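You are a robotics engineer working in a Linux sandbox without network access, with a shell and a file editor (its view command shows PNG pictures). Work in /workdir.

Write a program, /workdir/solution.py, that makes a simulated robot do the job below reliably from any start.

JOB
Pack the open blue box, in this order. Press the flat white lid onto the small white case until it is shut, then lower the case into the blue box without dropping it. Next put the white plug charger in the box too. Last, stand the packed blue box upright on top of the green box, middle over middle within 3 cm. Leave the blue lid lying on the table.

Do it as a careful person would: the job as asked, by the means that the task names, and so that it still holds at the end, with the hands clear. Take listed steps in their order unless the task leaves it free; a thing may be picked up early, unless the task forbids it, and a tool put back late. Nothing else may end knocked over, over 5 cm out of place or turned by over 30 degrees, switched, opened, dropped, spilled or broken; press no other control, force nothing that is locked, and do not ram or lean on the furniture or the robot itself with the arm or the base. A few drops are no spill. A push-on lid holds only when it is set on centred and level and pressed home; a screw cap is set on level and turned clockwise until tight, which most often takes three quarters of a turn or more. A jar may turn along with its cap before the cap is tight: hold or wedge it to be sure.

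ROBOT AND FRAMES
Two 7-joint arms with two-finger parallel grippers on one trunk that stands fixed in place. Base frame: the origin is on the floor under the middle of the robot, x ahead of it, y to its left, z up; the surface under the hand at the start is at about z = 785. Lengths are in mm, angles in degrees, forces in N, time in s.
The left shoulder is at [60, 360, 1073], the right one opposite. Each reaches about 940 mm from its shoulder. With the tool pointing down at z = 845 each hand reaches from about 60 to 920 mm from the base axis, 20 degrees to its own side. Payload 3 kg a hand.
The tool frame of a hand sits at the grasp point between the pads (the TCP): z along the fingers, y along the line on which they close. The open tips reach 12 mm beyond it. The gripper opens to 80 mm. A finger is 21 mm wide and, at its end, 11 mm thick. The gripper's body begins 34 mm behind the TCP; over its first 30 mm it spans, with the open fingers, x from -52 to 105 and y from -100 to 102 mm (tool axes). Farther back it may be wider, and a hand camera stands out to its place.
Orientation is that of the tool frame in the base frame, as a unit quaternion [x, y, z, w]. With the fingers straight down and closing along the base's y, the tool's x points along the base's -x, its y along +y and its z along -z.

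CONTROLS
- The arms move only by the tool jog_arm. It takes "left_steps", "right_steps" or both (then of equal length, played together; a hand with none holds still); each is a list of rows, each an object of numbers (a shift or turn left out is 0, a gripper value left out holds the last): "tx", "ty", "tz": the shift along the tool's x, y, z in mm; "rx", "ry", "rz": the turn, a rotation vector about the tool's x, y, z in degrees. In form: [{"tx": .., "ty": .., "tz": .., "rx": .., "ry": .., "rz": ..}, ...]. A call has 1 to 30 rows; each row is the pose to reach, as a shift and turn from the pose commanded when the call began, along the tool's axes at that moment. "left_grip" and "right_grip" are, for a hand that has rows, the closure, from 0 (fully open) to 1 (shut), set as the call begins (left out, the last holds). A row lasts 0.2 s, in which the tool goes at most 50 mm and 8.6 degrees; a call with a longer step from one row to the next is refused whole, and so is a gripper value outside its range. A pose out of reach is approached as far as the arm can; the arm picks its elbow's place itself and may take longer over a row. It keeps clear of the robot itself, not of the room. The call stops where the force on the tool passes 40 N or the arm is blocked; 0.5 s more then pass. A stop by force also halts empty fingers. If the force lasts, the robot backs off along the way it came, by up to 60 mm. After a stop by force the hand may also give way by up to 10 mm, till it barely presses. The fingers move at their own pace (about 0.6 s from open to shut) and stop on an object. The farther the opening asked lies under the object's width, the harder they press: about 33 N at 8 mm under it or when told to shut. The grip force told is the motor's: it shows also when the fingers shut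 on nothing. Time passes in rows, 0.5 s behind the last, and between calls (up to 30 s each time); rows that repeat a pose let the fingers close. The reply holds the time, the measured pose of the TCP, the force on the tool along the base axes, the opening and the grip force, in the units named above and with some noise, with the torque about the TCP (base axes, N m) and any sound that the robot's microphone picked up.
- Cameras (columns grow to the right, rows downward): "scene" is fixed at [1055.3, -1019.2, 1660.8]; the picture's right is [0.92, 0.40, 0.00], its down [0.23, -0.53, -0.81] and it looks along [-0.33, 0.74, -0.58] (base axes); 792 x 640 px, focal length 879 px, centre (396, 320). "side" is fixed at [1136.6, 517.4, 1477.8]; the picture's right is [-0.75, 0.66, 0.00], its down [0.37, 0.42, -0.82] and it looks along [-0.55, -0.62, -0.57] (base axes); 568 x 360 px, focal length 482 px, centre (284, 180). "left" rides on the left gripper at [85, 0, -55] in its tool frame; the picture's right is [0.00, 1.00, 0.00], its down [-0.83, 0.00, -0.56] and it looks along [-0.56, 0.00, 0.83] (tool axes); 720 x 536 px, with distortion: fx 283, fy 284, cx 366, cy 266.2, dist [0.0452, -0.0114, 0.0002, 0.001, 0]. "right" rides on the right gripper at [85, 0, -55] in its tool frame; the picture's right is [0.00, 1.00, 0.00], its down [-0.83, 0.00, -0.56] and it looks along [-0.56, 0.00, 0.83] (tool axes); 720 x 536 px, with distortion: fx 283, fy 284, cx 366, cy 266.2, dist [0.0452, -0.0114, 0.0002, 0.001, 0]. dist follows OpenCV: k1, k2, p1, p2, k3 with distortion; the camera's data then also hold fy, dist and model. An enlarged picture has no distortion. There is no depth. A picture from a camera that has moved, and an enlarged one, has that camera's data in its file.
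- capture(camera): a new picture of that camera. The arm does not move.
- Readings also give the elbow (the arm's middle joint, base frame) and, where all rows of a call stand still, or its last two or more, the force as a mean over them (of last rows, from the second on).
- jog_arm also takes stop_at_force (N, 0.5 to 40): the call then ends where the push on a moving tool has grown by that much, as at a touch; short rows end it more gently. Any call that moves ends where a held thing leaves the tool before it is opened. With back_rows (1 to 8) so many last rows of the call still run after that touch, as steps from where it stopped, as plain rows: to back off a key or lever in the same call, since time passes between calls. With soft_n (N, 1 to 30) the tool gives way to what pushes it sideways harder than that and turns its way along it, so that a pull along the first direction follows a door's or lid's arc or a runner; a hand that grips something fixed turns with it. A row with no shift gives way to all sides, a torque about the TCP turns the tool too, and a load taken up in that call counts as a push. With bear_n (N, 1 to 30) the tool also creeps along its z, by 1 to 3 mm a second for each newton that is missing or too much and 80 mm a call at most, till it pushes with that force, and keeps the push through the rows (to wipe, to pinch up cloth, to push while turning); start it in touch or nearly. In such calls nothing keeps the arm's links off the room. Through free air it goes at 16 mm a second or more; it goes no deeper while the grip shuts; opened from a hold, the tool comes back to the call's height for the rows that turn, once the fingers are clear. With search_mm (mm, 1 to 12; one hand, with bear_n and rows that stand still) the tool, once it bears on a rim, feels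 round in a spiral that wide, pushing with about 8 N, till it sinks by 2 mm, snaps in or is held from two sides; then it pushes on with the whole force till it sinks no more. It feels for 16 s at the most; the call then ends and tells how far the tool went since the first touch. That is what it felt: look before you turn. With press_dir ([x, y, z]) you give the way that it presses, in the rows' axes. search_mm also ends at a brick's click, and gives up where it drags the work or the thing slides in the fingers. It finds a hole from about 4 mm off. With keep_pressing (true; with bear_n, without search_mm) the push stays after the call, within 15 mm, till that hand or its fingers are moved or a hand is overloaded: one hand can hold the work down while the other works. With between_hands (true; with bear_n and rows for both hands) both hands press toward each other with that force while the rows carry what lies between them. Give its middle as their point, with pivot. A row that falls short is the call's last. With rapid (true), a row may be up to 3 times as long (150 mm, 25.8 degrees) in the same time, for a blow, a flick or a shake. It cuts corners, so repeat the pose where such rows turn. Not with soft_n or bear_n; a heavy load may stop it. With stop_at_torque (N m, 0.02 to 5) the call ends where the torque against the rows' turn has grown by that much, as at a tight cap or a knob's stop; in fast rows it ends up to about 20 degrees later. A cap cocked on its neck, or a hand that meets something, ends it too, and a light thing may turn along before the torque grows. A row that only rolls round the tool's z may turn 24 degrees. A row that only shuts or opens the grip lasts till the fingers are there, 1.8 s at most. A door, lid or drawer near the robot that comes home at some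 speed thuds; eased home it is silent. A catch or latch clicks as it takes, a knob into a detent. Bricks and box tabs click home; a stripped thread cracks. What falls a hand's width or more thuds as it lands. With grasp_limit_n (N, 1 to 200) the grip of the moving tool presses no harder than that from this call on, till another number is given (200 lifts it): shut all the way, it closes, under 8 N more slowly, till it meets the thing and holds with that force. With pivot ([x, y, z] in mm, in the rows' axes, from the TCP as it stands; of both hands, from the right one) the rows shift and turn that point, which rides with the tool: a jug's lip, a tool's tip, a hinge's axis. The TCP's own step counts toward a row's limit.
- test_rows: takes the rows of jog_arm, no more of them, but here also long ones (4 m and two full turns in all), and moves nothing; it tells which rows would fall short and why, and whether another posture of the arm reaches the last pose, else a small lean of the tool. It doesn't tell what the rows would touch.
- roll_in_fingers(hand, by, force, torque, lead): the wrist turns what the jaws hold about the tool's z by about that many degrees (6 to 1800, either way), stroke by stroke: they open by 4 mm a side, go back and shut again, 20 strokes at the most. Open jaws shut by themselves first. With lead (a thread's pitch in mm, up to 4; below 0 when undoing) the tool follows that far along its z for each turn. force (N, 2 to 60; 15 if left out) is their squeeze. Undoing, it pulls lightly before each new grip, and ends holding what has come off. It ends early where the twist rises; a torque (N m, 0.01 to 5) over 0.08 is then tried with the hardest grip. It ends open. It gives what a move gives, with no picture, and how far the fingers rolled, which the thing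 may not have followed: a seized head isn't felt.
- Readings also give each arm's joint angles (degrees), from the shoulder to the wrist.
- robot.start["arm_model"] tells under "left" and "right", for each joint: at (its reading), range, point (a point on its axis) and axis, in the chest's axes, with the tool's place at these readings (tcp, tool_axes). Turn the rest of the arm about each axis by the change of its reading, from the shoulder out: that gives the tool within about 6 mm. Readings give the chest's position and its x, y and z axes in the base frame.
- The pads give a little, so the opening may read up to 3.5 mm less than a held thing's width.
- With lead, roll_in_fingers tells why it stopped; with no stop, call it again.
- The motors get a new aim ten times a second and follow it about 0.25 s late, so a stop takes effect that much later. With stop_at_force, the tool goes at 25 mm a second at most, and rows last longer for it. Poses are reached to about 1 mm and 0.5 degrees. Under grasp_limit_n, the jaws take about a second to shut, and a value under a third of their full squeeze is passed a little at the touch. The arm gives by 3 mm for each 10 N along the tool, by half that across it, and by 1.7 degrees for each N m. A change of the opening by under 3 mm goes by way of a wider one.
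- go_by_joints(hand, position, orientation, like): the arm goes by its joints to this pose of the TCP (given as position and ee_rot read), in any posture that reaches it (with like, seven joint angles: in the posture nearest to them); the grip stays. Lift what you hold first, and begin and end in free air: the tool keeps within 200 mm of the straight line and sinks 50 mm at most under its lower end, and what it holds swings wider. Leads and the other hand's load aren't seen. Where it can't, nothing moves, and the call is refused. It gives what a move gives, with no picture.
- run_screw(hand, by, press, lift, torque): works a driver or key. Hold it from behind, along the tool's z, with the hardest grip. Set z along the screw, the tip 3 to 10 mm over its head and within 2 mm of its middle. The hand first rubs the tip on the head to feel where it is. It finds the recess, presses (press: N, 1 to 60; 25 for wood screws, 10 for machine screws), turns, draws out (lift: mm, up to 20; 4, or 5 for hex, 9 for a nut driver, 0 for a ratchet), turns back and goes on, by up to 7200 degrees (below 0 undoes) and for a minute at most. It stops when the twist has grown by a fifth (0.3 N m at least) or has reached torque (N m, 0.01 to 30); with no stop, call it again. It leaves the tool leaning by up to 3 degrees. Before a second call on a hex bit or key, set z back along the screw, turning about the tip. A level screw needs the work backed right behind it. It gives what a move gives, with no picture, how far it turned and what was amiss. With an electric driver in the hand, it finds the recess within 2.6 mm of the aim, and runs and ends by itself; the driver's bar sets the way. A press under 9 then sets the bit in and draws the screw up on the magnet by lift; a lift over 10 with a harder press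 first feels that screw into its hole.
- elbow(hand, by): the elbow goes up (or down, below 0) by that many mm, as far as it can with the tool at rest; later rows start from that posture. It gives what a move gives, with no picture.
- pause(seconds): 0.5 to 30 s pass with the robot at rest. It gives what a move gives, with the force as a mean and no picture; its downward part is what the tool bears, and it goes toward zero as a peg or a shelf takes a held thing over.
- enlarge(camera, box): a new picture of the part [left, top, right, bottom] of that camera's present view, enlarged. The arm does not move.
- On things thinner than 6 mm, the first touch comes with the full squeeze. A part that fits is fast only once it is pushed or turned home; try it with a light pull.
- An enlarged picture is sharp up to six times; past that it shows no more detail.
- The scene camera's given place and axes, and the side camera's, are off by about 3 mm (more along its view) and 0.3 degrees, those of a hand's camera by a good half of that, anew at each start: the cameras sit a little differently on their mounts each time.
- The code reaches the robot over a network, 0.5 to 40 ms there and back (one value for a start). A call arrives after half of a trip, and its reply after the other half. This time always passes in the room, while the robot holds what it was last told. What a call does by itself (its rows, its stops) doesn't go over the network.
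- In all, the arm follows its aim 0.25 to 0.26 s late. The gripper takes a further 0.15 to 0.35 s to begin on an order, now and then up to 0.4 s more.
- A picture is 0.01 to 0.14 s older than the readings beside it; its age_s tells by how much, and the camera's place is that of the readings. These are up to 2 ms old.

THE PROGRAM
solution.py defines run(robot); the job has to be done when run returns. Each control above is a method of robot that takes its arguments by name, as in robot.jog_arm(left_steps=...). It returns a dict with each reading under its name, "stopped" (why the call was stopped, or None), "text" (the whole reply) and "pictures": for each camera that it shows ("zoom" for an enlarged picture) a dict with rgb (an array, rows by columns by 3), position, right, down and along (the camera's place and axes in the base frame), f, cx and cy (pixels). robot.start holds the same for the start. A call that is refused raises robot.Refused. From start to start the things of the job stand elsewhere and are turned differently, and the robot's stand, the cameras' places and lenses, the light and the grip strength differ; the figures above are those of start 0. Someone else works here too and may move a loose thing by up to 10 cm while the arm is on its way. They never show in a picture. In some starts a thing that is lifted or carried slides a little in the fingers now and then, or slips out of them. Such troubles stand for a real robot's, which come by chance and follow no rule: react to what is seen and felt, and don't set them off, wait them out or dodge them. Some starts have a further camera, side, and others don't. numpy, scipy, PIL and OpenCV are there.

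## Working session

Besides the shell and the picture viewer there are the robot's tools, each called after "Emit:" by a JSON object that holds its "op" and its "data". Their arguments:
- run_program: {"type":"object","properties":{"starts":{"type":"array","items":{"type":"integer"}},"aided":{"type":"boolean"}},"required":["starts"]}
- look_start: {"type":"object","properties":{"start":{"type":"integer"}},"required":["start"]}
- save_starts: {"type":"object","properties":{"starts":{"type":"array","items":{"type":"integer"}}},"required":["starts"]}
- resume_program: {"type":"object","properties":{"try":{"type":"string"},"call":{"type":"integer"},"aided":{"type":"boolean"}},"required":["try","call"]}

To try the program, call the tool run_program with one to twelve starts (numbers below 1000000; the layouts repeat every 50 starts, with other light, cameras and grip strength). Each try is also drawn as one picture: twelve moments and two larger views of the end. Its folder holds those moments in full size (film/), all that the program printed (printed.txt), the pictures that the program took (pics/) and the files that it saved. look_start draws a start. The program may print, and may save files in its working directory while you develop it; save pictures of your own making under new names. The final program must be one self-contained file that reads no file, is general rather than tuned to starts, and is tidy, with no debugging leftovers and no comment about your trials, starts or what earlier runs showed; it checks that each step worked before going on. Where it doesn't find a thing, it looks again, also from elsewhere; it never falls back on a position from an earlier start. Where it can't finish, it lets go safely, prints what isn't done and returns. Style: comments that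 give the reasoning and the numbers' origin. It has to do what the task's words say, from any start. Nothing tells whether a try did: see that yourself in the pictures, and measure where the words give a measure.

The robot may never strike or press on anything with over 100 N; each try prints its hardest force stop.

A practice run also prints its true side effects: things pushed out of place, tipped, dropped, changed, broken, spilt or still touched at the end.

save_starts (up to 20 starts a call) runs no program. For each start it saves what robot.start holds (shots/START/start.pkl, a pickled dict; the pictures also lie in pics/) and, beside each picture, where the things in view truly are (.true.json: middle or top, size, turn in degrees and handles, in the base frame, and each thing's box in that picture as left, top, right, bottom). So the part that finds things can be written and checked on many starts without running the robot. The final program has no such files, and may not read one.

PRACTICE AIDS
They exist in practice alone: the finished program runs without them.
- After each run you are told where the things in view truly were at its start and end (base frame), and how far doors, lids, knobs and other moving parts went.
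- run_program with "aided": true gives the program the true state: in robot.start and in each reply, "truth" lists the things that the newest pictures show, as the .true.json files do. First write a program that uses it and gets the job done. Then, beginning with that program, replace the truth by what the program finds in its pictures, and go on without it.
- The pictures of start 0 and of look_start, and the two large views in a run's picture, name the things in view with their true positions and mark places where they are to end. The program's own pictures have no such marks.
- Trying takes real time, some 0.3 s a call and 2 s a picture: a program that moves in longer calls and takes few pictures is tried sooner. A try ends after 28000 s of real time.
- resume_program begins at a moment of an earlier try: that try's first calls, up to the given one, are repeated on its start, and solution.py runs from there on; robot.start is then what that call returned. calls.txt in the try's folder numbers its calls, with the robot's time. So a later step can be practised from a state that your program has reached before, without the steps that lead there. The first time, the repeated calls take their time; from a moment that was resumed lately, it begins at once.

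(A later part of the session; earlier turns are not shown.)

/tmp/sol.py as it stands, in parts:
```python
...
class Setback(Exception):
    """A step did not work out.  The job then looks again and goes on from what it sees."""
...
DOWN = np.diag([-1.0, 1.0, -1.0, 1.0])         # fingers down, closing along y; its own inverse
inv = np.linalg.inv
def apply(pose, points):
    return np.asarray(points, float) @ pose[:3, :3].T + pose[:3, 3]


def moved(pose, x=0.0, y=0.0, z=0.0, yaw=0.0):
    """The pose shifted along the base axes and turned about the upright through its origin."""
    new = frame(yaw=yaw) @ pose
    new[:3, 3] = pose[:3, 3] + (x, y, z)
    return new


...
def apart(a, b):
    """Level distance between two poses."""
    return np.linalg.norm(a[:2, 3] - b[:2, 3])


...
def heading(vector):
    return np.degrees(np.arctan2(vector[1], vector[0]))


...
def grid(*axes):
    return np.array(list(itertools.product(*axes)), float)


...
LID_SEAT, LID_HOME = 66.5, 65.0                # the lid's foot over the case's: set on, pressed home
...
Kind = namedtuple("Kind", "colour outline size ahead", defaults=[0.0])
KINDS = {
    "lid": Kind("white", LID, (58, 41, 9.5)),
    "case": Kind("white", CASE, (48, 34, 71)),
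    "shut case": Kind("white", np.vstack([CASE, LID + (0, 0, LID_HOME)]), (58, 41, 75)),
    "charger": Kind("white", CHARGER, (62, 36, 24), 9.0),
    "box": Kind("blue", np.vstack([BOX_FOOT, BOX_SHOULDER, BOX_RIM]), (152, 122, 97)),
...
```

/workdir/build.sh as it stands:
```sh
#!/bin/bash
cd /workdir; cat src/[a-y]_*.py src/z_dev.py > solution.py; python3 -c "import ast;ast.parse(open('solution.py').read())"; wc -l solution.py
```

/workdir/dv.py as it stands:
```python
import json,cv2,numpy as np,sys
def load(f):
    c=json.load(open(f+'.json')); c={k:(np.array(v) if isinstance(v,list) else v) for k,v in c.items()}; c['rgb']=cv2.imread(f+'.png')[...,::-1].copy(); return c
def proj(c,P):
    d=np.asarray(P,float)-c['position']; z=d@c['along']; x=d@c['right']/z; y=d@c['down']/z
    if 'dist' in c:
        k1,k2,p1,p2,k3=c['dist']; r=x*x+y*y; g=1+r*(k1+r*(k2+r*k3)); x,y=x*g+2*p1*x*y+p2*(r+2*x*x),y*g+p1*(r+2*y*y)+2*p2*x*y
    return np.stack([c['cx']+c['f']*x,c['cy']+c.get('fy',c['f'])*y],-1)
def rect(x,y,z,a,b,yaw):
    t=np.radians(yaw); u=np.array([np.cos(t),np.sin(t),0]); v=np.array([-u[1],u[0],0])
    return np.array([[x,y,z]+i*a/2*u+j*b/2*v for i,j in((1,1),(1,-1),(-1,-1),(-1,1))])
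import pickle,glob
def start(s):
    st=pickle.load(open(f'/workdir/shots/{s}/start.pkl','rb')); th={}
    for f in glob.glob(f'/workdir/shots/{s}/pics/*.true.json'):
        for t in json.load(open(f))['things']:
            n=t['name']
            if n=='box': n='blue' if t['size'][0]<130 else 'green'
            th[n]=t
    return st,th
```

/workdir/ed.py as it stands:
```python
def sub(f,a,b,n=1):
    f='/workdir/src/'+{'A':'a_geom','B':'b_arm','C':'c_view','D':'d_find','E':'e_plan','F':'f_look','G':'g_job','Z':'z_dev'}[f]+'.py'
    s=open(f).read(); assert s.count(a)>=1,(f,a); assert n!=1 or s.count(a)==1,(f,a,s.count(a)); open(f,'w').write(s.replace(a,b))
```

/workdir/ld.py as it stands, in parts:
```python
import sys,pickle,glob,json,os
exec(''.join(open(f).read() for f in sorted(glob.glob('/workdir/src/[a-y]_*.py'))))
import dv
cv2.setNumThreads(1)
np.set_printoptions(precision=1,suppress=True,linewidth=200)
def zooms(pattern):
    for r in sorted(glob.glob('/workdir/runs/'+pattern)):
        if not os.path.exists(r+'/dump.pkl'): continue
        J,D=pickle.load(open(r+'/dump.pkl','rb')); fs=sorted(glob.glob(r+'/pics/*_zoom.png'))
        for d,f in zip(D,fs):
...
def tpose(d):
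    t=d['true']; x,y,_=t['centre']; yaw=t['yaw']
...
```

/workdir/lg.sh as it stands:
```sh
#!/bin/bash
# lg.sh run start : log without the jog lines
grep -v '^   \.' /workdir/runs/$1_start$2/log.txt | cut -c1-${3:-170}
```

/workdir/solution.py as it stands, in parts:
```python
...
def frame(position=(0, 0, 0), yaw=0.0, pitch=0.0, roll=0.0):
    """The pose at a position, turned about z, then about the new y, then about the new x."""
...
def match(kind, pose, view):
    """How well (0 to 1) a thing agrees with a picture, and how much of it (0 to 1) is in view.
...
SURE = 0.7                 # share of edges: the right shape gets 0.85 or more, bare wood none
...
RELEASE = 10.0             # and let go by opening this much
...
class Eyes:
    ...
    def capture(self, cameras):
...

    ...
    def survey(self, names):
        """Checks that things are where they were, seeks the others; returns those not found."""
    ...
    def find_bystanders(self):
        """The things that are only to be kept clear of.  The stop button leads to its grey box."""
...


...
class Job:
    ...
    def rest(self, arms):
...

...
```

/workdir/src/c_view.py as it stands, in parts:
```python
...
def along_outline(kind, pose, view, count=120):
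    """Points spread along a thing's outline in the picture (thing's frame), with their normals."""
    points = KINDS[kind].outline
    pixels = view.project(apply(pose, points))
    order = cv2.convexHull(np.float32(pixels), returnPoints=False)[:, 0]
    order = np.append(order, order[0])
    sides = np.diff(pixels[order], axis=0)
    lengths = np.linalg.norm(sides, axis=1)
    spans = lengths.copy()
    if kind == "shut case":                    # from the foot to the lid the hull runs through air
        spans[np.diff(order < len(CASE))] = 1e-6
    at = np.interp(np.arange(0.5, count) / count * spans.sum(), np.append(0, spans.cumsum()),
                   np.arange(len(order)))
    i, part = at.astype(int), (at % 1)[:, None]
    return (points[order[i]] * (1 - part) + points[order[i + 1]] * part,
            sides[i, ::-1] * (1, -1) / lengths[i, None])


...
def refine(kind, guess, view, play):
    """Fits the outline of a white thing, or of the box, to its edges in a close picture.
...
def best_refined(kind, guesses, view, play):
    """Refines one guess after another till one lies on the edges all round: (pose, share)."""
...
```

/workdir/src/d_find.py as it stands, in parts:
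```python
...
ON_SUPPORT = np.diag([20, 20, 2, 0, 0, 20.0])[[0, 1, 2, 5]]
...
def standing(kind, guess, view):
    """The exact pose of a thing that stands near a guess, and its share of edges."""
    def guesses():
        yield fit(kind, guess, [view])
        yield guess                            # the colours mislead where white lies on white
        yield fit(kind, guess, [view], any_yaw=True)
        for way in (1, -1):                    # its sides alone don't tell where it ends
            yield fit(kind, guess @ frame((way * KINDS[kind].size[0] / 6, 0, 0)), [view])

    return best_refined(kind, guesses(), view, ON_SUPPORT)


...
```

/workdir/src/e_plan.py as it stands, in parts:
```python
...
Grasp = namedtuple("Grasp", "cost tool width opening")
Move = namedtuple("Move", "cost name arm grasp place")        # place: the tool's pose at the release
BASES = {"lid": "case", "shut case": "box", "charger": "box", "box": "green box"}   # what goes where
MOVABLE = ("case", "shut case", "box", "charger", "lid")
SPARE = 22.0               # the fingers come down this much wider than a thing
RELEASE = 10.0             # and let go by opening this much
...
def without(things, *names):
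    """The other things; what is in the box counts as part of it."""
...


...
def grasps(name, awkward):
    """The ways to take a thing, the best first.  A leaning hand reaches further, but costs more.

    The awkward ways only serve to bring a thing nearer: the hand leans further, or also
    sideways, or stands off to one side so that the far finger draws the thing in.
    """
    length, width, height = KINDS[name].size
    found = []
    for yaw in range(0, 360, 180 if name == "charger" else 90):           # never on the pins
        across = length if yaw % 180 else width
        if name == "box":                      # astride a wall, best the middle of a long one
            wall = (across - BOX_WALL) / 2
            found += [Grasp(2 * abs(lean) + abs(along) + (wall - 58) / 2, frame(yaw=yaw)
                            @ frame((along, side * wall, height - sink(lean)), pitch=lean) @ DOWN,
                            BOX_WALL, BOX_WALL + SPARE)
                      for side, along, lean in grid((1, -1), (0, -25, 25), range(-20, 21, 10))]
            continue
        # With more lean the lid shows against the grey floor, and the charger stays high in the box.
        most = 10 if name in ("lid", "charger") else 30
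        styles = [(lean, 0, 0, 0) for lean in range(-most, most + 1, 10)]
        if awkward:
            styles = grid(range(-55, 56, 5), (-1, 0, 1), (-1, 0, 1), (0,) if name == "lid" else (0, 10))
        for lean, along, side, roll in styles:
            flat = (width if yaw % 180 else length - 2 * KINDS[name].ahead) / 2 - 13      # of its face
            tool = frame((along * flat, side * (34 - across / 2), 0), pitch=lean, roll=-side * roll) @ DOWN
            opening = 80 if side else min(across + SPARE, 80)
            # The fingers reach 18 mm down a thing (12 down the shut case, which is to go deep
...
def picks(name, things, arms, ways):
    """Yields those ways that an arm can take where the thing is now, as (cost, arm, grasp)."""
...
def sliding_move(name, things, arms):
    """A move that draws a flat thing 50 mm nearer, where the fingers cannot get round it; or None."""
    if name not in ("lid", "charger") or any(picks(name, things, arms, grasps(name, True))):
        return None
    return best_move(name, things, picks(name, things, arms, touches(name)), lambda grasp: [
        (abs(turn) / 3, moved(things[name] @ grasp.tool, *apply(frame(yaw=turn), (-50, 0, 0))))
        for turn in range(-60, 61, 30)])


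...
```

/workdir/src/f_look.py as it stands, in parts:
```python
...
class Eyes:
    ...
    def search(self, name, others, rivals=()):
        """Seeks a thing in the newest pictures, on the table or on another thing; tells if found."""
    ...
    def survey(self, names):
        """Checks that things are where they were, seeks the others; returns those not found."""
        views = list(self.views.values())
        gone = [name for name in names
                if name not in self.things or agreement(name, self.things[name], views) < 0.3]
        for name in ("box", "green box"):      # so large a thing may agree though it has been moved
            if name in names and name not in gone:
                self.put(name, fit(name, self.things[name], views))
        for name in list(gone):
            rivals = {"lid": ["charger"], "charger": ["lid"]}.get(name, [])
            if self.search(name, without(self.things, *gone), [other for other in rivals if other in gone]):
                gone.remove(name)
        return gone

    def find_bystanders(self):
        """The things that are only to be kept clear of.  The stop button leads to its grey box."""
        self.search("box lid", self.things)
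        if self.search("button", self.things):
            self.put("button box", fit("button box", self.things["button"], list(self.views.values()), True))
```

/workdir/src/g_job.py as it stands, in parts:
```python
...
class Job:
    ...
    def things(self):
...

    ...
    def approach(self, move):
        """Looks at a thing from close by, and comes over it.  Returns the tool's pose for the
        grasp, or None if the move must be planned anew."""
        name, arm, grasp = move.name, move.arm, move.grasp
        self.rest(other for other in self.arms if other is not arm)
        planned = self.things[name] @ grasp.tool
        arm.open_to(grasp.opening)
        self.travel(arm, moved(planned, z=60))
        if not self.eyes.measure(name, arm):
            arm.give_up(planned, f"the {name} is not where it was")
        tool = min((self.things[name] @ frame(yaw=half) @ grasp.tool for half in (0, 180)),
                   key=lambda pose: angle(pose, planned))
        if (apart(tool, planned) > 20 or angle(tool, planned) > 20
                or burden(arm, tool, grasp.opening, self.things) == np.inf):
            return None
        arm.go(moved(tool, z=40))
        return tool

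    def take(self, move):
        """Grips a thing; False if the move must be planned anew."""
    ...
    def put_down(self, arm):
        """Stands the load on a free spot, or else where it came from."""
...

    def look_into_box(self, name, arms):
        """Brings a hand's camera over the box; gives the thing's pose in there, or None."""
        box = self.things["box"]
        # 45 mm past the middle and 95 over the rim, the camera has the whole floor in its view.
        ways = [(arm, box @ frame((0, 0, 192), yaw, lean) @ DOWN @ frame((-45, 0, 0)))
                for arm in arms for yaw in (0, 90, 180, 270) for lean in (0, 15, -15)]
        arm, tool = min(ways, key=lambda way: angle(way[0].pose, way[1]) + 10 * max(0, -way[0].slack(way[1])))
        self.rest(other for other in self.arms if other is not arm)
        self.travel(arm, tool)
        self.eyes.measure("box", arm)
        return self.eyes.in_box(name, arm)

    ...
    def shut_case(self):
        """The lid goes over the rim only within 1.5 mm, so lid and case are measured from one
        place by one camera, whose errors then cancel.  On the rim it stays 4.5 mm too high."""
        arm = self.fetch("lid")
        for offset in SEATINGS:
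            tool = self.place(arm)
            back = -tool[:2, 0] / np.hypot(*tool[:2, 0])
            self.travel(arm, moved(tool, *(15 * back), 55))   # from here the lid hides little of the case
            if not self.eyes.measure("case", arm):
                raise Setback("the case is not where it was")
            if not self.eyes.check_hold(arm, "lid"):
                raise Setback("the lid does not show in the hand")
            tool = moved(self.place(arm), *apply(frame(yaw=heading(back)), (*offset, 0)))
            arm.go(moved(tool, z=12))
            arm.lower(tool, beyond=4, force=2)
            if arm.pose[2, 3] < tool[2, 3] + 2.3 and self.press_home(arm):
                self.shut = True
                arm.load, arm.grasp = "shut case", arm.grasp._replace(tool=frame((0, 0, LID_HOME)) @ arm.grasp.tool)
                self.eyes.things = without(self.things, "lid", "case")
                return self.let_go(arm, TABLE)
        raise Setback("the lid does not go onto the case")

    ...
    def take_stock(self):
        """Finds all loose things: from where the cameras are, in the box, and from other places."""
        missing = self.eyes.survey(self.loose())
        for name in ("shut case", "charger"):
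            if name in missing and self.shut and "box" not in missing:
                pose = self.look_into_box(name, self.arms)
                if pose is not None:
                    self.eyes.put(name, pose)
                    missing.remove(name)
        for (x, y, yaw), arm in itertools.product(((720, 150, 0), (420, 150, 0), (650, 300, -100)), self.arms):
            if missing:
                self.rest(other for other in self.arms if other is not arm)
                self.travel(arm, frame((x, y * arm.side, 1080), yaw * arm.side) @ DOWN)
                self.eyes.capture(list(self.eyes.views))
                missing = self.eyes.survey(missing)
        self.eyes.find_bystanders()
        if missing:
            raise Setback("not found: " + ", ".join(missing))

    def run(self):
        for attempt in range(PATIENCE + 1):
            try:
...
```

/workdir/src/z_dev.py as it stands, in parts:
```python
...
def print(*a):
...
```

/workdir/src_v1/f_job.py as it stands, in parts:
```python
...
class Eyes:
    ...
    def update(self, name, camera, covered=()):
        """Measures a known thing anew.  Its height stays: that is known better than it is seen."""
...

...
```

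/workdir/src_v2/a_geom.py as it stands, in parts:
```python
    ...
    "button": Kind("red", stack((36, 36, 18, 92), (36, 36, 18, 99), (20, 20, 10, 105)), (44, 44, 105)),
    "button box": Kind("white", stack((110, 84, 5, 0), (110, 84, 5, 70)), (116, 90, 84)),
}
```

Emit:
{"op": "run_program", "data": {"starts": [19,34,37,29], "aided": true}}

```text
start 19: the program ran to its end; ended at 393 s after 98 calls; force stops 0; side effects: white case was dropped, not set down; picture: runs/026_start19/film.png
truly, at the start (base frame, mm): small case middle [716.0, 110.0, 820.0], turned -151.0 degrees; box middle [564.0, 206.0, 833.0], turned 25.0 degrees; plug charger middle [377.0, -26.0, 797.0], turned -169.0 degrees; box middle [757.0, -223.0, 824.0], turned -3.0 degrees; small case lid middle [430.0, -97.0, 790.0], turned -90.0 degrees; stop button middle [456.0, -408.0, 884.0], slid to 0.0 (shut 0.0, open 6.0); stop button box middle [423.0, -422.0, 827.0], turned -156.0 degrees
truly, at the end (base frame, mm): small case middle [563.0, 201.0, 824.0], turned -66.0 degrees; box middle [564.0, 206.0, 833.0], turned 25.0 degrees; plug charger middle [377.0, -26.0, 797.0], turned -169.0 degrees; box middle [757.0, -223.0, 824.0], turned -3.0 degrees; stop button middle [456.0, -408.0, 884.0], slid to 0.0 (shut 0.0, open 6.0); stop button box middle [423.0, -422.0, 827.0], turned -156.0 degrees; small case lid middle [563.0, 201.0, 859.0], turned -66.0 degrees; curled paper middle [670.0, 439.0, 803.0]
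truly, parts that move: stop button slides from 0 (shut) to 6 (open) mm: 0 at the start, 0 to 0 on the way, 0 at the end; right table drawer slides from 0 (shut) to 340 (open) mm: 0 at the start, 0 to 0 on the way, 0 at the end; middle table drawer slides from 0 (shut) to 340 (open) mm: 0 at the start, 0 to 0 on the way, 0 at the end
INJECT shut case (561.5 204.2 912.2 y-245.7 t1)
Setback: the shut case slipped out of the fingers
Setback: no way was found to move the charger
Setback: no way was found to move the charger
Setback: no way was found to move the charger
Setback: no way was found to move the charger
Setback: no way was found to move the charger
Setback: no way was found to move the charger
Setback: no way was found to move the charger
Setback: no way was found to move the charger
Setback: no way was found to move the charger
Setback: no way was found to move the charger
Setback: no way was found to move the charger
Not done: lower the case into the blue box; put the charger in the blue box; stand the blue box on the green box

start 34: the program ran to its end; ended at 322 s after 104 calls; force stops 0; side effects: white case was dropped, not set down; picture: runs/026_start34/film.png
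truly, at the start (base frame, mm): small case middle [867.0, 105.0, 820.0], turned -26.0 degrees; box middle [659.0, -202.0, 833.0], turned -84.0 degrees; plug charger middle [796.0, 17.0, 797.0], turned 56.0 degrees; box middle [525.0, 231.0, 824.0], turned 73.0 degrees; stop button middle [844.0, 408.0, 884.0], slid to 0.0 (shut 0.0, open 6.0); box lid middle [370.0, -352.0, 798.0], turned 90.0 degrees; stop button box middle [877.0, 422.0, 827.0], turned 24.0 degrees; curled paper middle [630.0, -439.0, 803.0]
truly, at the end (base frame, mm): small case middle [657.0, -208.0, 824.0], turned -177.0 degrees; box middle [659.0, -202.0, 833.0], turned -84.0 degrees; plug charger middle [796.0, 17.0, 797.0], turned 56.0 degrees; box middle [525.0, 231.0, 824.0], turned 73.0 degrees; box lid middle [370.0, -352.0, 798.0], turned 90.0 degrees; curled paper middle [630.0, -439.0, 803.0]; turntable platter middle [460.0, -780.0, 837.0], turned to -0.0 degrees (shut 0.0, open 360.0); turntable switch middle [595.0, -715.0, 835.0], turned to -9.0 degrees (shut -9.0, open 9.0); scan turntable middle [485.0, -780.0, 809.0], turned 90.0 degrees
truly, parts that move: stop button slides from 0 (shut) to 6 (open) mm: 0 at the start, 0 to 0 on the way, 0 at the end; turntable platter turns from 0 (shut) to 360 (open) degrees: -0 at the start, -0 to -0 on the way, -0 at the end; turntable switch turns from -9 (shut) to 9 (open) degrees: -9 at the start, -9 to -9 on the way, -9 at the end
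INJECT shut case (657.4 -205.6 910.2 y3.9 t1)
Setback: the shut case slipped out of the fingers
Setback: no way was found to move the charger
Setback: no way was found to move the charger
Setback: no way was found to move the charger
Setback: no way was found to move the charger
Setback: no way was found to move the charger
Setback: no way was found to move the charger
Setback: no way was found to move the charger
Setback: no way was found to move the charger
Setback: no way was found to move the charger
Setback: no way was found to move the charger
Setback: no way was found to move the charger
Not done: lower the case into the blue box; put the charger in the blue box; stand the blue box on the green box

start 37: the program ran to its end; ended at 199 s after 121 calls; force stops 0; side effects: none; picture: runs/026_start37/film.png
truly, at the start (base frame, mm): small case middle [879.0, 152.0, 820.0], turned 3.0 degrees; box middle [599.0, -270.0, 833.0], turned -127.0 degrees; plug charger middle [810.0, -136.0, 797.0], turned -39.0 degrees; box middle [473.0, 2.0, 824.0], turned 58.0 degrees; curled paper middle [580.0, -489.0, 803.0]; stop button middle [794.0, 358.0, 884.0], slid to 0.0 (shut 0.0, open 6.0); box lid middle [320.0, -311.0, 798.0], turned 90.0 degrees; stop button box middle [827.0, 373.0, 827.0], turned 24.0 degrees; small case lid middle [820.0, 239.0, 790.0], turned 90.0 degrees
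truly, at the end (base frame, mm): small case middle [506.0, -17.0, 903.0], turned -31.0 degrees; box middle [474.0, 1.0, 912.0], turned -121.0 degrees; plug charger middle [448.0, 17.0, 880.0], turned -31.0 degrees; box middle [473.0, 2.0, 824.0], turned 58.0 degrees; box lid middle [320.0, -311.0, 798.0], turned 90.0 degrees; curled paper middle [580.0, -489.0, 803.0]; turntable switch middle [546.0, -765.0, 835.0], turned to -9.0 degrees (shut -9.0, open 9.0)
truly, parts that move: stop button slides from 0 (shut) to 6 (open) mm: 0 at the start, 0 to 0 on the way, 0 at the end; turntable switch turns from -9 (shut) to 9 (open) degrees: -9 at the start, -9 to -9 on the way, -9 at the end; turntable platter turns from 0 (shut) to 360 (open) degrees: -0 at the start, -0 to -0 on the way, -0 at the end; right table drawer slides from 0 (shut) to 340 (open) mm: 0 at the start, 0 to 0 on the way, 0 at the end; middle table drawer slides from 0 (shut) to 340 (open) mm: 0 at the start, 0 to 0 on the way, 0 at the end
INJECT shut case (596.4 -270.3 912.2 y-36.7 t1)
Setback: the shut case slipped out of the fingers
Done.

start 29: the program ran to its end; ended at 195 s after 122 calls; force stops 0; side effects: none; picture: runs/026_start29/film.png
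truly, at the start (base frame, mm): small case middle [844.0, -256.0, 820.0], turned -110.0 degrees; box middle [726.0, -341.0, 833.0], turned -164.0 degrees; plug charger middle [726.0, -56.0, 797.0], turned 168.0 degrees; box middle [524.0, 128.0, 824.0], turned -156.0 degrees; box lid middle [370.0, -514.0, 798.0], turned 90.0 degrees; curled paper middle [630.0, -539.0, 803.0]; stop button middle [844.0, 308.0, 884.0], slid to 0.0 (shut 0.0, open 6.0)
truly, at the end (base frame, mm): small case middle [512.0, 162.0, 903.0], turned -67.0 degrees; box middle [526.0, 129.0, 912.0], turned -157.0 degrees; plug charger middle [537.0, 103.0, 880.0], turned 113.0 degrees; box middle [524.0, 128.0, 824.0], turned -156.0 degrees; box lid middle [370.0, -514.0, 798.0], turned 90.0 degrees; small case lid middle [512.0, 162.0, 938.0], turned 113.0 degrees; curled paper middle [630.0, -539.0, 803.0]
truly, parts that move: stop button slides from 0 (shut) to 6 (open) mm: 0 at the start, 0 to 0 on the way, 0 at the end; middle table drawer slides from 0 (shut) to 340 (open) mm: 0 at the start, 0 to 0 on the way, 0 at the end
INJECT box (533.0 101.5 888.3 y-246.4 t0)
Setback: the blue box is off the green one's middle
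Done.
```

```bash
cd /workdir && for s in 19 34 37; do ./lg.sh 026 $s 170 | sed -n '/INJECT/,$p' | head -14; echo; done;  ./lg.sh 026 29 170 | sed -n '/INJECT/,$p' | head -20; grep -h 'in box shut' runs/026*/log.txt | cut -c1-130
```

```text
37 79s SAY INJECT shut case (561.5 204.2 912.2 y-245.7 t1) 
40 83s after shut case TRUE(563 201 789 y-66 t0)
41 84s SAY Setback: the shut case slipped out of the fingers 
48 86s identified shut case (648.9 431.9 785.0 y-135.0 t0) None 0.34 TRUE(563 201 789 y-66 t0)
50 86s identified shut case (275.2 -753.5 785.0 y46.5 t0) None 0.52 TRUE(563 201 789 y-66 t0)
50 86s survey missing ['shut case'] [('green box', 2.11), ('box', 1.38), ('shut case', -0.97), ('charger', 1.29)] 
52 104s measure box right (565.9 206.9 785.0 y-244.7 t0) True 0.99 0.00 TRUE(564 206 785 y115 t0)
53 104s in box shut case (563.7 201.5 789.0 y-245.7 t0) 1.00 TRUE(563 201 789 y-66 t0)
53 104s SAY Setback: no way was found to move the charger 
58 139s survey missing [] [('green box', 2.12), ('box', 1.41), ('charger', 1.27)] 
58 139s SAY Setback: no way was found to move the charger 
62 139s survey missing [] [('green box', 2.12), ('box', 1.41), ('charger', 1.27)] 
62 139s SAY Setback: no way was found to move the charger 
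66 139s survey missing [] [('green box', 2.12), ('box', 1.4), ('charger', 1.27)] 

45 96s SAY INJECT shut case (657.4 -205.6 910.2 y3.9 t1) 
48 100s after shut case TRUE(657 -208 789 y-177 t0)
49 101s SAY Setback: the shut case slipped out of the fingers 
56 104s identified shut case (626.5 -448.1 785.0 y-45.0 t0) None 0.42 TRUE(657 -208 789 y-177 t0)
56 104s survey missing ['shut case'] [('green box', 2.08), ('box', 1.09), ('shut case', -1.37), ('charger', 0.95)] 
58 118s measure box right (658.2 -200.9 785.0 y6.2 t0) True 0.96 -0.12 TRUE(659 -202 785 y6 t0)
59 118s in box shut case (657.0 -206.1 789.0 y3.5 t0) 1.00 TRUE(657 -208 789 y-177 t0)
59 118s SAY Setback: no way was found to move the charger 
64 142s survey missing [] [('green box', 2.08), ('box', 1.07), ('charger', 0.95)] 
64 142s SAY Setback: no way was found to move the charger 
68 142s survey missing [] [('green box', 2.08), ('box', 1.09), ('charger', 0.95)] 
68 142s SAY Setback: no way was found to move the charger 
72 142s survey missing [] [('green box', 2.08), ('box', 1.08), ('charger', 0.96)] 
72 142s SAY Setback: no way was found to move the charger 

46 100s SAY INJECT shut case (596.4 -270.3 912.2 y-36.7 t1) 
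49 104s after shut case TRUE(599 -271 789 y-36 t0)
50 105s SAY Setback: the shut case slipped out of the fingers 
57 108s identified shut case (582.2 -494.7 785.0 y-230.3 t0) None 0.40 TRUE(599 -271 789 y-36 t0)
59 108s identified shut case (582.2 -494.7 785.0 y-230.2 t0) None 0.40 TRUE(599 -271 789 y-36 t0)
61 108s identified shut case (1005.6 178.1 785.0 y-90.0 t0) None 0.28 TRUE(599 -271 789 y-36 t0)
61 108s survey missing ['shut case'] [('green box', 2.18), ('box', 1.62), ('shut case', -1.2), ('charger', 0.7)] 
63 124s measure box right (598.8 -270.5 785.0 y-36.9 t0) True 0.99 2.86 TRUE(599 -270 785 y-37 t0)
64 124s in box shut case (599.1 -272.1 789.0 y-36.9 t0) 0.97 TRUE(599 -271 789 y-36 t0)
67 130s measure shut case right (597.2 -269.9 789.0 y-36.8 t0) True 0.83 2.54 TRUE(599 -271 789 y-36 t0)
70 136s closed shut case right (596.8 -269.4 864.3 y-36.5 t0) 40.60 cost 41 TRUE(599 -271 789 y-36 t0)
73 138s in hand shut case right (599.4 -271.2 911.7 y-37.2 t1) True 0.82 [-1.1 -0.6  0.3] 0.70 TRUE(601 -272 912 y-37 t0)
74 138s measure box right (597.0 -269.0 785.0 y-37.0 t0) True 0.99 2.54 TRUE(599 -270 785 y-37 t0)
75 138s measure shut case right (595.5 -268.3 789.0 y-36.9 t0) False 0.00 2.54 TRUE(601 -272 911 y-37 t0)

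82 160s SAY INJECT box (533.0 101.5 888.3 y-246.4 t0) 
85 163s after box TRUE(530 103 864 y-66 t0)
89 164s both box (536.3 123.2 887.7 y-245.3 t0) guess (523.0 124.1 887.7 y-246.0 t0) 0.42 TRUE(520 125 864 y-66 t0)
89 164s both green box (524.7 124.4 785.0 y24.7 t0) 0.75 TRUE(524 128 785 y-156 t0)
91 166s lowered box (458.6 101.7 965.2 y-246.0 t0) [ 0.2 -0.  23.4] True TRUE(509 126 864 y-66 t0)
98 172s both box (510.0 125.2 864.0 y-245.3 t0) guess (525.2 124.3 864.0 y-245.3 t0) 1.16 TRUE(509 126 864 y-66 t0)
98 172s both green box (526.7 126.4 785.0 y24.7 t0) 1.10 TRUE(524 128 785 y-156 t0)
98 172s SAY Setback: the blue box is off the green one's middle 
102 172s survey missing [] [('green box', 1.1), ('box', 1.16)] 
105 179s measure box left (506.7 124.6 864.0 y-245.8 t0) True 0.95 0.33 TRUE(509 126 864 y-66 t0)
108 184s closed box left (559.9 148.8 942.2 y-65.8 t0) 5.20 cost 22 TRUE(507 125 864 y-66 t0)
113 185s both box (527.8 125.5 888.8 y-244.6 t0) guess (526.8 126.5 888.8 y-245.3 t0) 0.64 TRUE(526 126 889 y-65 t0)
113 185s both green box (526.7 127.5 785.0 y24.0 t0) 0.96 TRUE(524 128 785 y-156 t0)
115 189s lowered box (579.7 151.9 942.6 y-66.6 t0) [0.6 0.6 0.9] True TRUE(526 129 864 y-67 t0)
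122 194s both box (527.3 127.0 864.0 y-245.8 t0) guess (527.3 128.0 864.0 y-245.8 t0) 1.29 TRUE(526 129 864 y-67 t0)
122 194s both green box (524.7 126.4 785.0 y24.7 t0) 1.02 TRUE(524 128 785 y-156 t0)
122 194s SAY Done. 
122 194s END cpu 45 
53 104s in box shut case (563.7 201.5 789.0 y-245.7 t0) 1.00 TRUE(563 201 789 y-66 t0)
55 119s in box shut case (714.9 -308.8 789.0 y-254.0 t0) 0.80 TRUE(716 -307 789 y-74 t0)
59 118s in box shut case (657.0 -206.1 789.0 y3.5 t0) 1.00 TRUE(657 -208 789 y-177 t0)
64 124s in box shut case (599.1 -272.1 789.0 y-36.9 t0) 0.97 TRUE(599 -271 789 y-36 t0)
82 151s in box shut case (625.6 -290.9 789.0 y-37.0 t0) 0.95 TRUE(628 -291 789 y-37 t0)
```

```bash
cd /workdir && python3 - <<'E'
from ed import sub
sub('E','''                                   frame(yaw=yaw) @ tool, across, opening))
    return''','''                                   frame(yaw=yaw) @ tool, across, opening))
    if name == "shut case":                    # within the box the fingers cannot open wide
        found += [way._replace(cost=30, opening=way.width + RELEASE) for way in found if way.cost == 0]
    return''')
E
./build.sh; cat src/z_fault.txt >> solution.py
```

```text
1470 solution.py
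```

Emit:
{"op": "run_program", "data": {"starts": [19,34,27,33], "aided": true}}

```text
start 19: the program ran to its end; ended at 191 s after 118 calls; force stops 0; side effects: none; picture: runs/027_start19/film.png
truly, at the start (base frame, mm): small case middle [716.0, 110.0, 820.0], turned -151.0 degrees; box middle [564.0, 206.0, 833.0], turned 25.0 degrees; plug charger middle [377.0, -26.0, 797.0], turned -169.0 degrees; box middle [757.0, -223.0, 824.0], turned -3.0 degrees; small case lid middle [430.0, -97.0, 790.0], turned -90.0 degrees; stop button middle [456.0, -408.0, 884.0], slid to 0.0 (shut 0.0, open 6.0); stop button box middle [423.0, -422.0, 827.0], turned -156.0 degrees
truly, at the end (base frame, mm): small case middle [757.0, -259.0, 903.0], turned -91.0 degrees; box middle [759.0, -224.0, 912.0], turned -2.0 degrees; plug charger middle [760.0, -194.0, 880.0], turned -92.0 degrees; box middle [757.0, -223.0, 824.0], turned -3.0 degrees; stop button middle [456.0, -408.0, 884.0], slid to 0.0 (shut 0.0, open 6.0); stop button box middle [423.0, -422.0, 827.0], turned -156.0 degrees; curled paper middle [670.0, 439.0, 803.0]
truly, parts that move: stop button slides from 0 (shut) to 6 (open) mm: 0 at the start, 0 to 0 on the way, 0 at the end; right table drawer slides from 0 (shut) to 340 (open) mm: 0 at the start, 0 to 0 on the way, 0 at the end; middle table drawer slides from 0 (shut) to 340 (open) mm: 0 at the start, 0 to 0 on the way, 0 at the end
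INJECT shut case (560.4 204.1 910.7 y-245.1 t1)
Setback: the shut case slipped out of the fingers
Done.

start 34: the program ran to its end; ended at 220 s after 142 calls; force stops 0; side effects: white case was dropped, not set down; picture: runs/027_start34/film.png
truly, at the start (base frame, mm): small case middle [867.0, 105.0, 820.0], turned -26.0 degrees; box middle [659.0, -202.0, 833.0], turned -84.0 degrees; plug charger middle [796.0, 17.0, 797.0], turned 56.0 degrees; box middle [525.0, 231.0, 824.0], turned 73.0 degrees; stop button middle [844.0, 408.0, 884.0], slid to 0.0 (shut 0.0, open 6.0); box lid middle [370.0, -352.0, 798.0], turned 90.0 degrees; stop button box middle [877.0, 422.0, 827.0], turned 24.0 degrees; curled paper middle [630.0, -439.0, 803.0]
truly, at the end (base frame, mm): small case middle [501.0, 224.0, 903.0], turned 167.0 degrees; box middle [524.0, 229.0, 912.0], turned -106.0 degrees; plug charger middle [561.0, 227.0, 880.0], turned -21.0 degrees; box middle [525.0, 231.0, 824.0], turned 73.0 degrees; small case lid middle [501.0, 224.0, 938.0], turned -13.0 degrees; box lid middle [370.0, -352.0, 798.0], turned 90.0 degrees; curled paper middle [630.0, -439.0, 803.0]; turntable platter middle [460.0, -780.0, 837.0], turned to -0.0 degrees (shut 0.0, open 360.0); turntable switch middle [595.0, -715.0, 835.0], turned to -9.0 degrees (shut -9.0, open 9.0); scan turntable middle [485.0, -780.0, 809.0], turned 90.0 degrees
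truly, parts that move: stop button slides from 0 (shut) to 6 (open) mm: 0 at the start, 0 to 0 on the way, 0 at the end; turntable platter turns from 0 (shut) to 360 (open) degrees: -0 at the start, -0 to -0 on the way, -0 at the end; turntable switch turns from -9 (shut) to 9 (open) degrees: -9 at the start, -9 to -9 on the way, -9 at the end
INJECT shut case (659.7 -205.9 910.0 y4.1 t1)
Setback: the shut case slipped out of the fingers
Setback: the charger did not come down in the box
Setback: the fingers met something on their way to the box
Not done: lower the case into the blue box

start 27: the program ran to its end; ended at 640 s after 539 calls; force stops 0; side effects: white case was dropped, not set down; picture: runs/027_start27/film.png
truly, at the start (base frame, mm): small case middle [747.0, -123.0, 820.0], turned 22.0 degrees; box middle [740.0, -340.0, 833.0], turned -153.0 degrees; plug charger middle [695.0, -19.0, 797.0], turned -74.0 degrees; box middle [568.0, 148.0, 824.0], turned -137.0 degrees; stop button middle [794.0, 308.0, 884.0], slid to 0.0 (shut 0.0, open 6.0); stop button box middle [827.0, 323.0, 827.0], turned 24.0 degrees; box lid middle [360.0, -400.0, 798.0], turned 90.0 degrees; small case lid middle [860.0, 150.0, 790.0], turned 90.0 degrees
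truly, at the end (base frame, mm): small case middle [769.0, -178.0, 804.0], turned 22.0 degrees; box middle [740.0, -340.0, 833.0], turned -153.0 degrees; plug charger middle [695.0, -19.0, 797.0], turned -74.0 degrees; box middle [568.0, 148.0, 824.0], turned -137.0 degrees; box lid middle [360.0, -400.0, 798.0], turned 90.0 degrees; curled paper middle [580.0, -539.0, 803.0]
truly, parts that move: stop button slides from 0 (shut) to 6 (open) mm: 0 at the start, 0 to 0 on the way, 0 at the end; right table drawer slides from 0 (shut) to 340 (open) mm: 0 at the start, 0 to 0 on the way, 0 at the end; middle table drawer slides from 0 (shut) to 340 (open) mm: 0 at the start, 0 to 0 on the way, 0 at the end
INJECT shut case (747.1 -121.1 906.9 y21.7 t0)
Setback: the shut case slipped out of the fingers
Setback: the shut case is not where it was
Setback: not found: shut case
Setback: the shut case is not where it was
Setback: the shut case is not where it was
Setback: the shut case is not where it was
Setback: not found: shut case
Setback: the shut case is not where it was
Setback: the shut case is not where it was
Setback: the shut case is not where it was
Setback: the shut case is not where it was
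Setback: the shut case is not where it was
Not done: lower the case into the blue box; put the charger in the blue box; stand the blue box on the green box

start 33: the program ran to its end; ended at 165 s after 97 calls; force stops 0; side effects: none; picture: runs/027_start33/film.png
truly, at the start (base frame, mm): small case middle [681.0, 259.0, 820.0], turned 155.0 degrees; box middle [598.0, -238.0, 833.0], turned 152.0 degrees; plug charger middle [795.0, -148.0, 797.0], turned 158.0 degrees; box middle [496.0, 260.0, 824.0], turned 69.0 degrees; curled paper middle [580.0, -489.0, 803.0]; stop button middle [794.0, 358.0, 884.0], slid to 0.0 (shut 0.0, open 6.0)
truly, at the end (base frame, mm): small case middle [463.0, 273.0, 903.0], turned 160.0 degrees; box middle [495.0, 261.0, 912.0], turned -110.0 degrees; plug charger middle [521.0, 251.0, 880.0], turned 160.0 degrees; box middle [496.0, 260.0, 824.0], turned 69.0 degrees; small case lid middle [463.0, 273.0, 938.0], turned -20.0 degrees; box lid middle [320.0, -309.0, 798.0], turned 90.0 degrees; curled paper middle [580.0, -489.0, 803.0]; turntable switch middle [546.0, -765.0, 835.0], turned to -9.0 degrees (shut -9.0, open 9.0)
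truly, parts that move: stop button slides from 0 (shut) to 6 (open) mm: 0 at the start, 0 to 0 on the way, 0 at the end; turntable switch turns from -9 (shut) to 9 (open) degrees: -9 at the start, -9 to -9 on the way, -9 at the end; right table drawer slides from 0 (shut) to 340 (open) mm: 0 at the start, 0 to 0 on the way, 0 at the end; middle table drawer slides from 0 (shut) to 340 (open) mm: 0 at the start, 0 to 0 on the way, 0 at the end
INJECT lid (820.2 240.2 894.9 y89.8 t0)
Setback: the lid slipped out of the fingers
Done.
```

```bash
cd /workdir && ./lg.sh 027 34 170 | sed -n '/INJECT/,$p' | head -24; ./lg.sh 027 27 170 | sed -n '/INJECT/,$p' | head -12; ls runs/027_start34/pics | grep zoom.png | tr '\n' ' '
```

```text
45 90s SAY INJECT shut case (659.7 -205.9 910.0 y4.1 t1) 
48 94s after shut case TRUE(637 -219 784 y178 t37)
49 95s SAY Setback: the shut case slipped out of the fingers 
56 98s identified shut case (626.9 -448.1 785.0 y-224.3 t0) None 0.42 TRUE(637 -219 784 y178 t37)
56 98s survey missing ['shut case'] [('green box', 2.08), ('box', 1.06), ('shut case', -1.4), ('charger', 0.96)] 
58 111s measure box right (658.9 -200.9 785.0 y6.4 t0) True 0.93 -0.14 TRUE(659 -202 785 y6 t0)
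59 111s in box shut case (623.6 -222.7 755.0 y6.4 t0) 0.46 TRUE(637 -219 784 y178 t37)
63 120s measure charger right (789.6 10.7 785.0 y56.6 t0) True 1.00 0.02 TRUE(791 10 785 y56 t0)
66 126s closed charger right (790.9 9.6 805.2 y56.5 t10) 34.90 cost 49 TRUE(791 10 785 y56 t0)
69 130s in hand charger right (646.0 -200.3 910.0 y6.6 t0) True 0.99 [0.9 1.8 0.2] 0.05 TRUE(647 -202 910 y7 t0)
70 130s measure box right (660.1 -200.2 785.0 y6.3 t0) True 0.97 0.02 TRUE(659 -202 785 y6 t0)
71 130s measure shut case right (624.8 -221.9 755.0 y6.3 t0) False 0.44 0.02 TRUE(637 -219 784 y178 t37)
74 134s SAY Setback: the charger did not come down in the box 
79 136s survey missing [] [('green box', 1.55), ('box', 0.89)] 
81 144s lowered charger (701.6 -0.3 829.5 y30.1 t10) [-0.   0.8 -0.5] False TRUE(701 -0 809 y30 t0)
82 147s lowered charger (701.6 -1.8 805.0 y30.1 t10) [-0.  -0.7 -0. ] True TRUE(701 -1 785 y30 t0)
85 149s measure charger right (700.6 0.0 785.0 y30.3 t0) True 1.00 0.19 TRUE(701 -1 785 y30 t0)
91 154s survey missing [] [('green box', 2.08), ('box', 1.18), ('charger', 0.7)] 
95 165s measure charger right (700.4 -0.3 785.0 y30.3 t0) True 1.00 -0.13 TRUE(701 -1 785 y30 t0)
98 170s closed charger right (701.2 -0.4 803.6 y30.1 t0) 35.10 cost 22 TRUE(701 -0 785 y30 t0)
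101 174s in hand charger right (657.1 -208.4 911.0 y6.4 t0) True 0.98 [1.2 1.7 0.4] 0.18 TRUE(658 -210 911 y6 t0)
102 174s measure box right (659.6 -200.3 785.0 y6.3 t0) True 0.93 -0.13 TRUE(659 -202 785 y6 t0)
103 174s measure shut case right (624.3 -222.1 755.0 y6.3 t0) False 0.41 -0.13 TRUE(637 -218 785 y178 t37)
105 178s lowered charger (680.7 -199.0 861.4 y6.3 t0) [-0.1  0.7 -1.4] False TRUE(680 -199 843 y6 t0)
51 100s SAY INJECT shut case (747.1 -121.1 906.9 y21.7 t0) 
54 104s after shut case TRUE(769 -178 785 y22 t87)
55 107s SAY Setback: the shut case slipped out of the fingers 
62 110s identified shut case (775.8 -163.7 785.0 y-235.5 t0) (747.5 -208.7 785.0 y-246.7 t0) 0.71 TRUE(769 -178 785 y22 t87)
62 110s survey missing [] [('green box', 1.9), ('box', 1.32), ('shut case', 0.16), ('charger', 0.99)] 
65 123s measure shut case right (747.5 -208.7 785.0 y-246.7 t0) False 0.22 -1.61 TRUE(769 -178 785 y22 t87)
66 125s SAY Setback: the shut case is not where it was 
73 128s identified shut case (614.1 -484.2 785.0 y-6.0 t0) None 0.24 TRUE(769 -178 785 y22 t87)
75 128s identified shut case (613.5 -483.9 785.0 y-186.0 t0) None 0.15 TRUE(769 -178 785 y22 t87)
77 128s identified shut case (747.2 -206.3 785.0 y-252.0 t0) None 0.33 TRUE(769 -178 785 y22 t87)
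79 128s identified shut case (897.6 535.6 785.0 y-2.2 t0) None 0.00 TRUE(769 -178 785 y22 t87)
79 128s survey missing ['shut case'] [('green box', 1.65), ('box', 1.49), ('shut case', 0.23), ('charger', 0.74)] 
001_zoom.png 003_zoom.png 004_zoom.png 010_zoom.png 023_zoom.png 028_zoom.png 036_zoom.png 037_zoom.png 050_zoom.png 057_zoom.png 058_zoom.png 069_zoom.png 071_zoom.png 073_zoom.png 074_zoom.png 079_zoom.png 086_zoom.png 087_zoom.png 088_zoom.png 104_zoom.png 116_zoom.png 123_zoom.png 124_zoom.png 125_zoom.png 131_zoom.png 132_zoom.png 136_zoom.png 148_zoom.png 
```

```bash
cd /workdir && rm -rf src_v3 && cp -r src src_v3 && python3 - <<'E'
from ed import sub
sub('A','''(116, 90, 84)),
}
''','''(116, 90, 84)),
}
# Should the shut case fall over: how it then lies, with x from its foot to its lid, which props it up.
FALLS = {"case on its edge": frame((-37, 0, 24), pitch=86),
         "case on its back": frame((-37, 0, 17), pitch=87) @ frame(yaw=90)}
KINDS.update({name: Kind("white", apply(fall, KINDS["shut case"].outline), size)
              for (name, fall), size in zip(FALLS.items(), ((75, 41, 58), (75, 58, 41)))})
''')
sub('C','''    if kind == "shut case":                    # from the foot''','''    if kind in ("shut case", *FALLS):          # from the foot''')
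sub('D','''    return best_refined(kind, guesses(), view, ON_SUPPORT)
''','''    results = [best_refined(kind, guesses(), view, ON_SUPPORT)]
    if kind in FALLS:                          # only the edges tell at which end the lid is
        results.append(refine(kind, moved(results[0][0], yaw=180), view, ON_SUPPORT))
    return max(results, key=lambda result: result[1])
''')
sub('E','''    found = []
    for yaw in range(0, 360, 180 if name''','''    found = []
    if name in FALLS:      # by the lid, best with half of the lean before it is stood up and half after
        return [Grasp(abs(lean - 45), frame((33, 0, height - 16), pitch=lean) @ frame(yaw=half) @ DOWN,
                      width, width + SPARE) for lean, half in grid(range(5, 66, 10), (0, 180))]
    for yaw in range(0, 360, 180 if name''')
sub('F','''        for name in list(gone):
            rivals = {"lid": ["charger"], "charger": ["lid"]}.get(name, [])
            if self.search(name, without(self.things, *gone), [other for other in rivals if other in gone]):
                gone.remove(name)
        return gone
''','''        for name in list(gone):
            forms = [name, *FALLS] if name == "shut case" else [name]
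            alike = forms + [other for other in FLAT if name in FLAT and other in gone]
            others = without(self.things, *gone, *forms)
            for form in forms:
                if self.search(form, others, set(alike) - {form}):
                    self.things = without(self.things, *set(forms) - {form})
                    gone.remove(name)
                    break
        return gone
''')
sub('E','''MOVABLE = ("case", "shut case", "box", "charger", "lid")
''','''FLAT = ("charger", "lid")
MOVABLE = ("case", "shut case", "box", *FLAT)
''')
sub('E','''    if name not in ("lid", "charger") or any''','''    if name not in FLAT or any''')
sub('E','''        most = 10 if name in ("lid", "charger") else 30''','''        most = 10 if name in FLAT else 30''')
sub('G','''        tool = min((self.things[name] @ frame(yaw=half) @ grasp.tool for half in (0, 180)),
''','''        halves = (0,) if name in FALLS else (0, 180)          # the other things grip alike both ways
        tool = min((self.things[name] @ frame(yaw=half) @ grasp.tool for half in halves),
''')
sub('G','''    def look_into_box(self''','''    def stand_up(self, name):
        """Takes the fallen case by its lid and stands it on a free spot."""
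        for _ in range(3):
            cost, arm, grasp = min(picks(name, self.things, self.arms, grasps(name, False)),
                                   key=lambda way: way[0], default=(None,) * 3)
            if arm and self.take(Move(cost, name, arm, grasp, None)):
                self.rename(arm, "shut case", inv(FALLS[name]))
                return self.put_down(arm)
        raise Setback("the fallen case is out of reach")

    def rename(self, arm, name, change):
        """The load counts as another thing from now on; change leads from its old frame to the new."""
        self.eyes.things = {**without(self.things, arm.load), name: self.things[arm.load]}
        arm.load, arm.grasp = name, arm.grasp._replace(tool=change @ arm.grasp.tool)

    def look_into_box(self''')
sub('G','''                self.shut = True
                arm.load, arm.grasp = "shut case", arm.grasp._replace(tool=frame((0, 0, LID_HOME)) @ arm.grasp.tool)
                self.eyes.things = without(self.things, "lid", "case")
''','''                self.shut, self.eyes.things = True, without(self.things, "case")
                self.rename(arm, "shut case", frame((0, 0, LID_HOME)))
''')
sub('G','''            raise Setback("not found: " + ", ".join(missing))
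''','''            raise Setback("not found: " + ", ".join(missing))
        for name in FALLS.keys() & self.things.keys():
            self.stand_up(name)
''')
E
cat > t_fall.py <<'E'
exec(open('ld.py').read())
for d in zooms('027_start27'):
    if d['name']=='shut case' and d['n']>55 and apart(d['guess'],frame((760,-190,0)))<60:
        v=d['view'](); g=d['guess']
        print(d['n'],d['cam'],' '.join('%s %.2f (%.0f %.0f %.0f)'%(k[-4:],e,p[0,3],p[1,3],heading(p[:,0])) for k in ('shut case',*FALLS) for p,e in [standing(k,g,v)]))
        if d['n']>200: break
E
python3 t_fall.py
```

```text
61 scene case 0.37 (773 -165 109) edge 0.38 (782 -173 -67) back 1.00 (775 -178 -68)
62 side case 0.71 (747 -209 113) edge 0.45 (758 -199 111) back 0.62 (773 -178 -68)
65 right case 0.24 (773 -205 105) edge 0.44 (775 -197 112) back 1.00 (771 -177 -68)
76 side case 0.43 (748 -209 113) edge 0.33 (759 -198 112) back 0.52 (773 -178 -68)
77 right case 0.33 (711 -224 115) edge 0.44 (757 -189 141) back 0.84 (766 -182 -66)
89 left case 0.43 (757 -163 23) edge 0.45 (769 -174 125) back 0.98 (768 -182 -67)
90 scene case 0.42 (764 -161 24) edge 0.38 (774 -173 -54) back 1.00 (775 -178 -68)
91 left case 0.42 (757 -163 -157) edge 0.49 (762 -177 100) back 0.97 (768 -182 -67)
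92 side case 0.65 (747 -209 -67) edge 0.41 (758 -199 112) back 0.53 (773 -178 -68)
103 right case 0.53 (749 -173 -67) edge 0.33 (760 -181 -67) back 1.00 (768 -179 -68)
104 side case 0.58 (748 -209 -67) edge 0.37 (758 -199 112) back 0.53 (773 -178 -68)
109 scene case 0.36 (773 -165 109) edge 0.38 (782 -173 -67) back 1.00 (775 -178 -68)
110 right case 0.49 (759 -169 114) edge 0.33 (758 -179 -74) back 1.00 (768 -179 -68)
117 scene case 0.40 (764 -161 23) edge 0.40 (774 -173 -54) back 1.00 (775 -178 -68)
118 left case 0.48 (770 -165 22) edge 0.51 (789 -174 -156) back 0.68 (790 -178 -155)
123 side case 0.43 (748 -209 113) edge 0.33 (759 -199 112) back 0.53 (773 -178 -68)
124 right case 0.33 (714 -231 115) edge 0.42 (758 -188 140) back 0.84 (766 -182 -66)
145 side case 0.44 (748 -209 113) edge 0.33 (759 -199 112) back 0.53 (773 -178 -68)
146 right case 0.42 (708 -218 115) edge 0.52 (747 -197 -65) back 0.84 (767 -182 -66)
147 scene case 0.38 (773 -165 -71) edge 0.45 (773 -179 117) back 1.00 (775 -178 -68)
148 side case 0.68 (747 -209 -67) edge 0.43 (758 -199 112) back 0.57 (773 -178 -68)
159 right case 0.44 (753 -204 -67) edge 0.36 (764 -194 -56) back 0.69 (770 -180 -67)
160 side case 0.43 (748 -209 -67) edge 0.33 (758 -199 111) back 0.53 (773 -178 -68)
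163 right case 0.44 (752 -204 -67) edge 0.36 (764 -194 -56) back 0.69 (770 -180 -67)
164 side case 0.45 (748 -209 -67) edge 0.32 (759 -199 112) back 0.52 (773 -178 -68)
165 scene case 0.37 (773 -165 -71) edge 0.47 (777 -162 -70) back 1.00 (775 -178 -68)
166 side case 0.62 (737 -205 24) edge 0.43 (758 -199 111) back 0.61 (773 -178 -68)
172 side case 0.43 (748 -209 113) edge 0.33 (759 -198 112) back 0.53 (773 -178 -68)
173 right case 0.32 (710 -224 115) edge 0.53 (745 -198 -63) back 0.85 (767 -182 -66)
174 scene case 0.36 (773 -165 109) edge 0.38 (782 -173 -66) back 1.00 (775 -178 -68)
175 side case 0.71 (747 -209 113) edge 0.45 (759 -199 112) back 0.62 (773 -178 -68)
178 right case 0.50 (754 -169 113) edge 0.74 (759 -172 -68) back 1.00 (771 -178 -68)
185 side case 0.43 (748 -209 113) edge 0.33 (759 -198 112) back 0.53 (773 -178 -68)
186 right case 0.33 (714 -231 115) edge 0.42 (758 -188 141) back 0.82 (766 -182 -66)
189 scene case 0.37 (773 -165 109) edge 0.38 (782 -173 -67) back 1.00 (775 -178 -68)
190 side case 0.71 (747 -209 113) edge 0.45 (758 -199 112) back 0.62 (773 -178 -68)
193 right case 0.19 (772 -208 104) edge 0.47 (774 -201 112) back 1.00 (770 -178 -68)
200 side case 0.43 (747 -209 113) edge 0.33 (759 -199 112) back 0.53 (773 -178 -68)
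201 right case 0.33 (711 -224 115) edge 0.45 (758 -188 141) back 0.84 (766 -182 -66)
```

```bash
cd /workdir && python3 - <<'E'
from ed import sub
sub('F','''            if edges > SURE and match(name, pose, view)[1] > 0.5 and all(
                    standing(rival, pose, view)[1] < edges for rival in rivals):
''','''            better = max([standing(rival, pose, view)[1] for rival in rivals], default=0)
            if better > max(edges, 0.85):      # it is plainly something else
                break
            if edges > max(better, SURE) and match(name, pose, view)[1] > 0.5:
''')
sub('Z',"'shut case': 'small case', ","'shut case': 'small case', 'case on its back': 'small case', 'case on its edge': 'small case', ")
E
cat > src/z_resume.txt <<'E'

_Job_init = Job.__init__
def _init(j, robot):
    s = dict(robot.start); s['pictures'] = {}
    for c in ('scene', 'side', 'left', 'right'):
        try: s['pictures'][c] = robot.capture(camera=c)['pictures'][c]
        except robot.Refused: pass
    robot.start = s
    _Job_init(j, robot); j.shut = True
    j.eyes.survey(['green box', 'box', 'charger']); j.eyes.find_bystanders(); j.rest(j.arms); j.eyes.capture(list(j.eyes.views))
Job.__init__ = _init
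E
./build.sh; cat src/z_resume.txt >> solution.py; sed -n 52,58p runs/027_start27/calls.txt
```

```text
1506 solution.py
52 101.6 s jog_arm
53 103.9 s jog_arm
54 103.9 s capture
55 106.6 s jog_arm
56 109.5 s jog_arm
57 109.5 s capture
58 109.6 s capture
```

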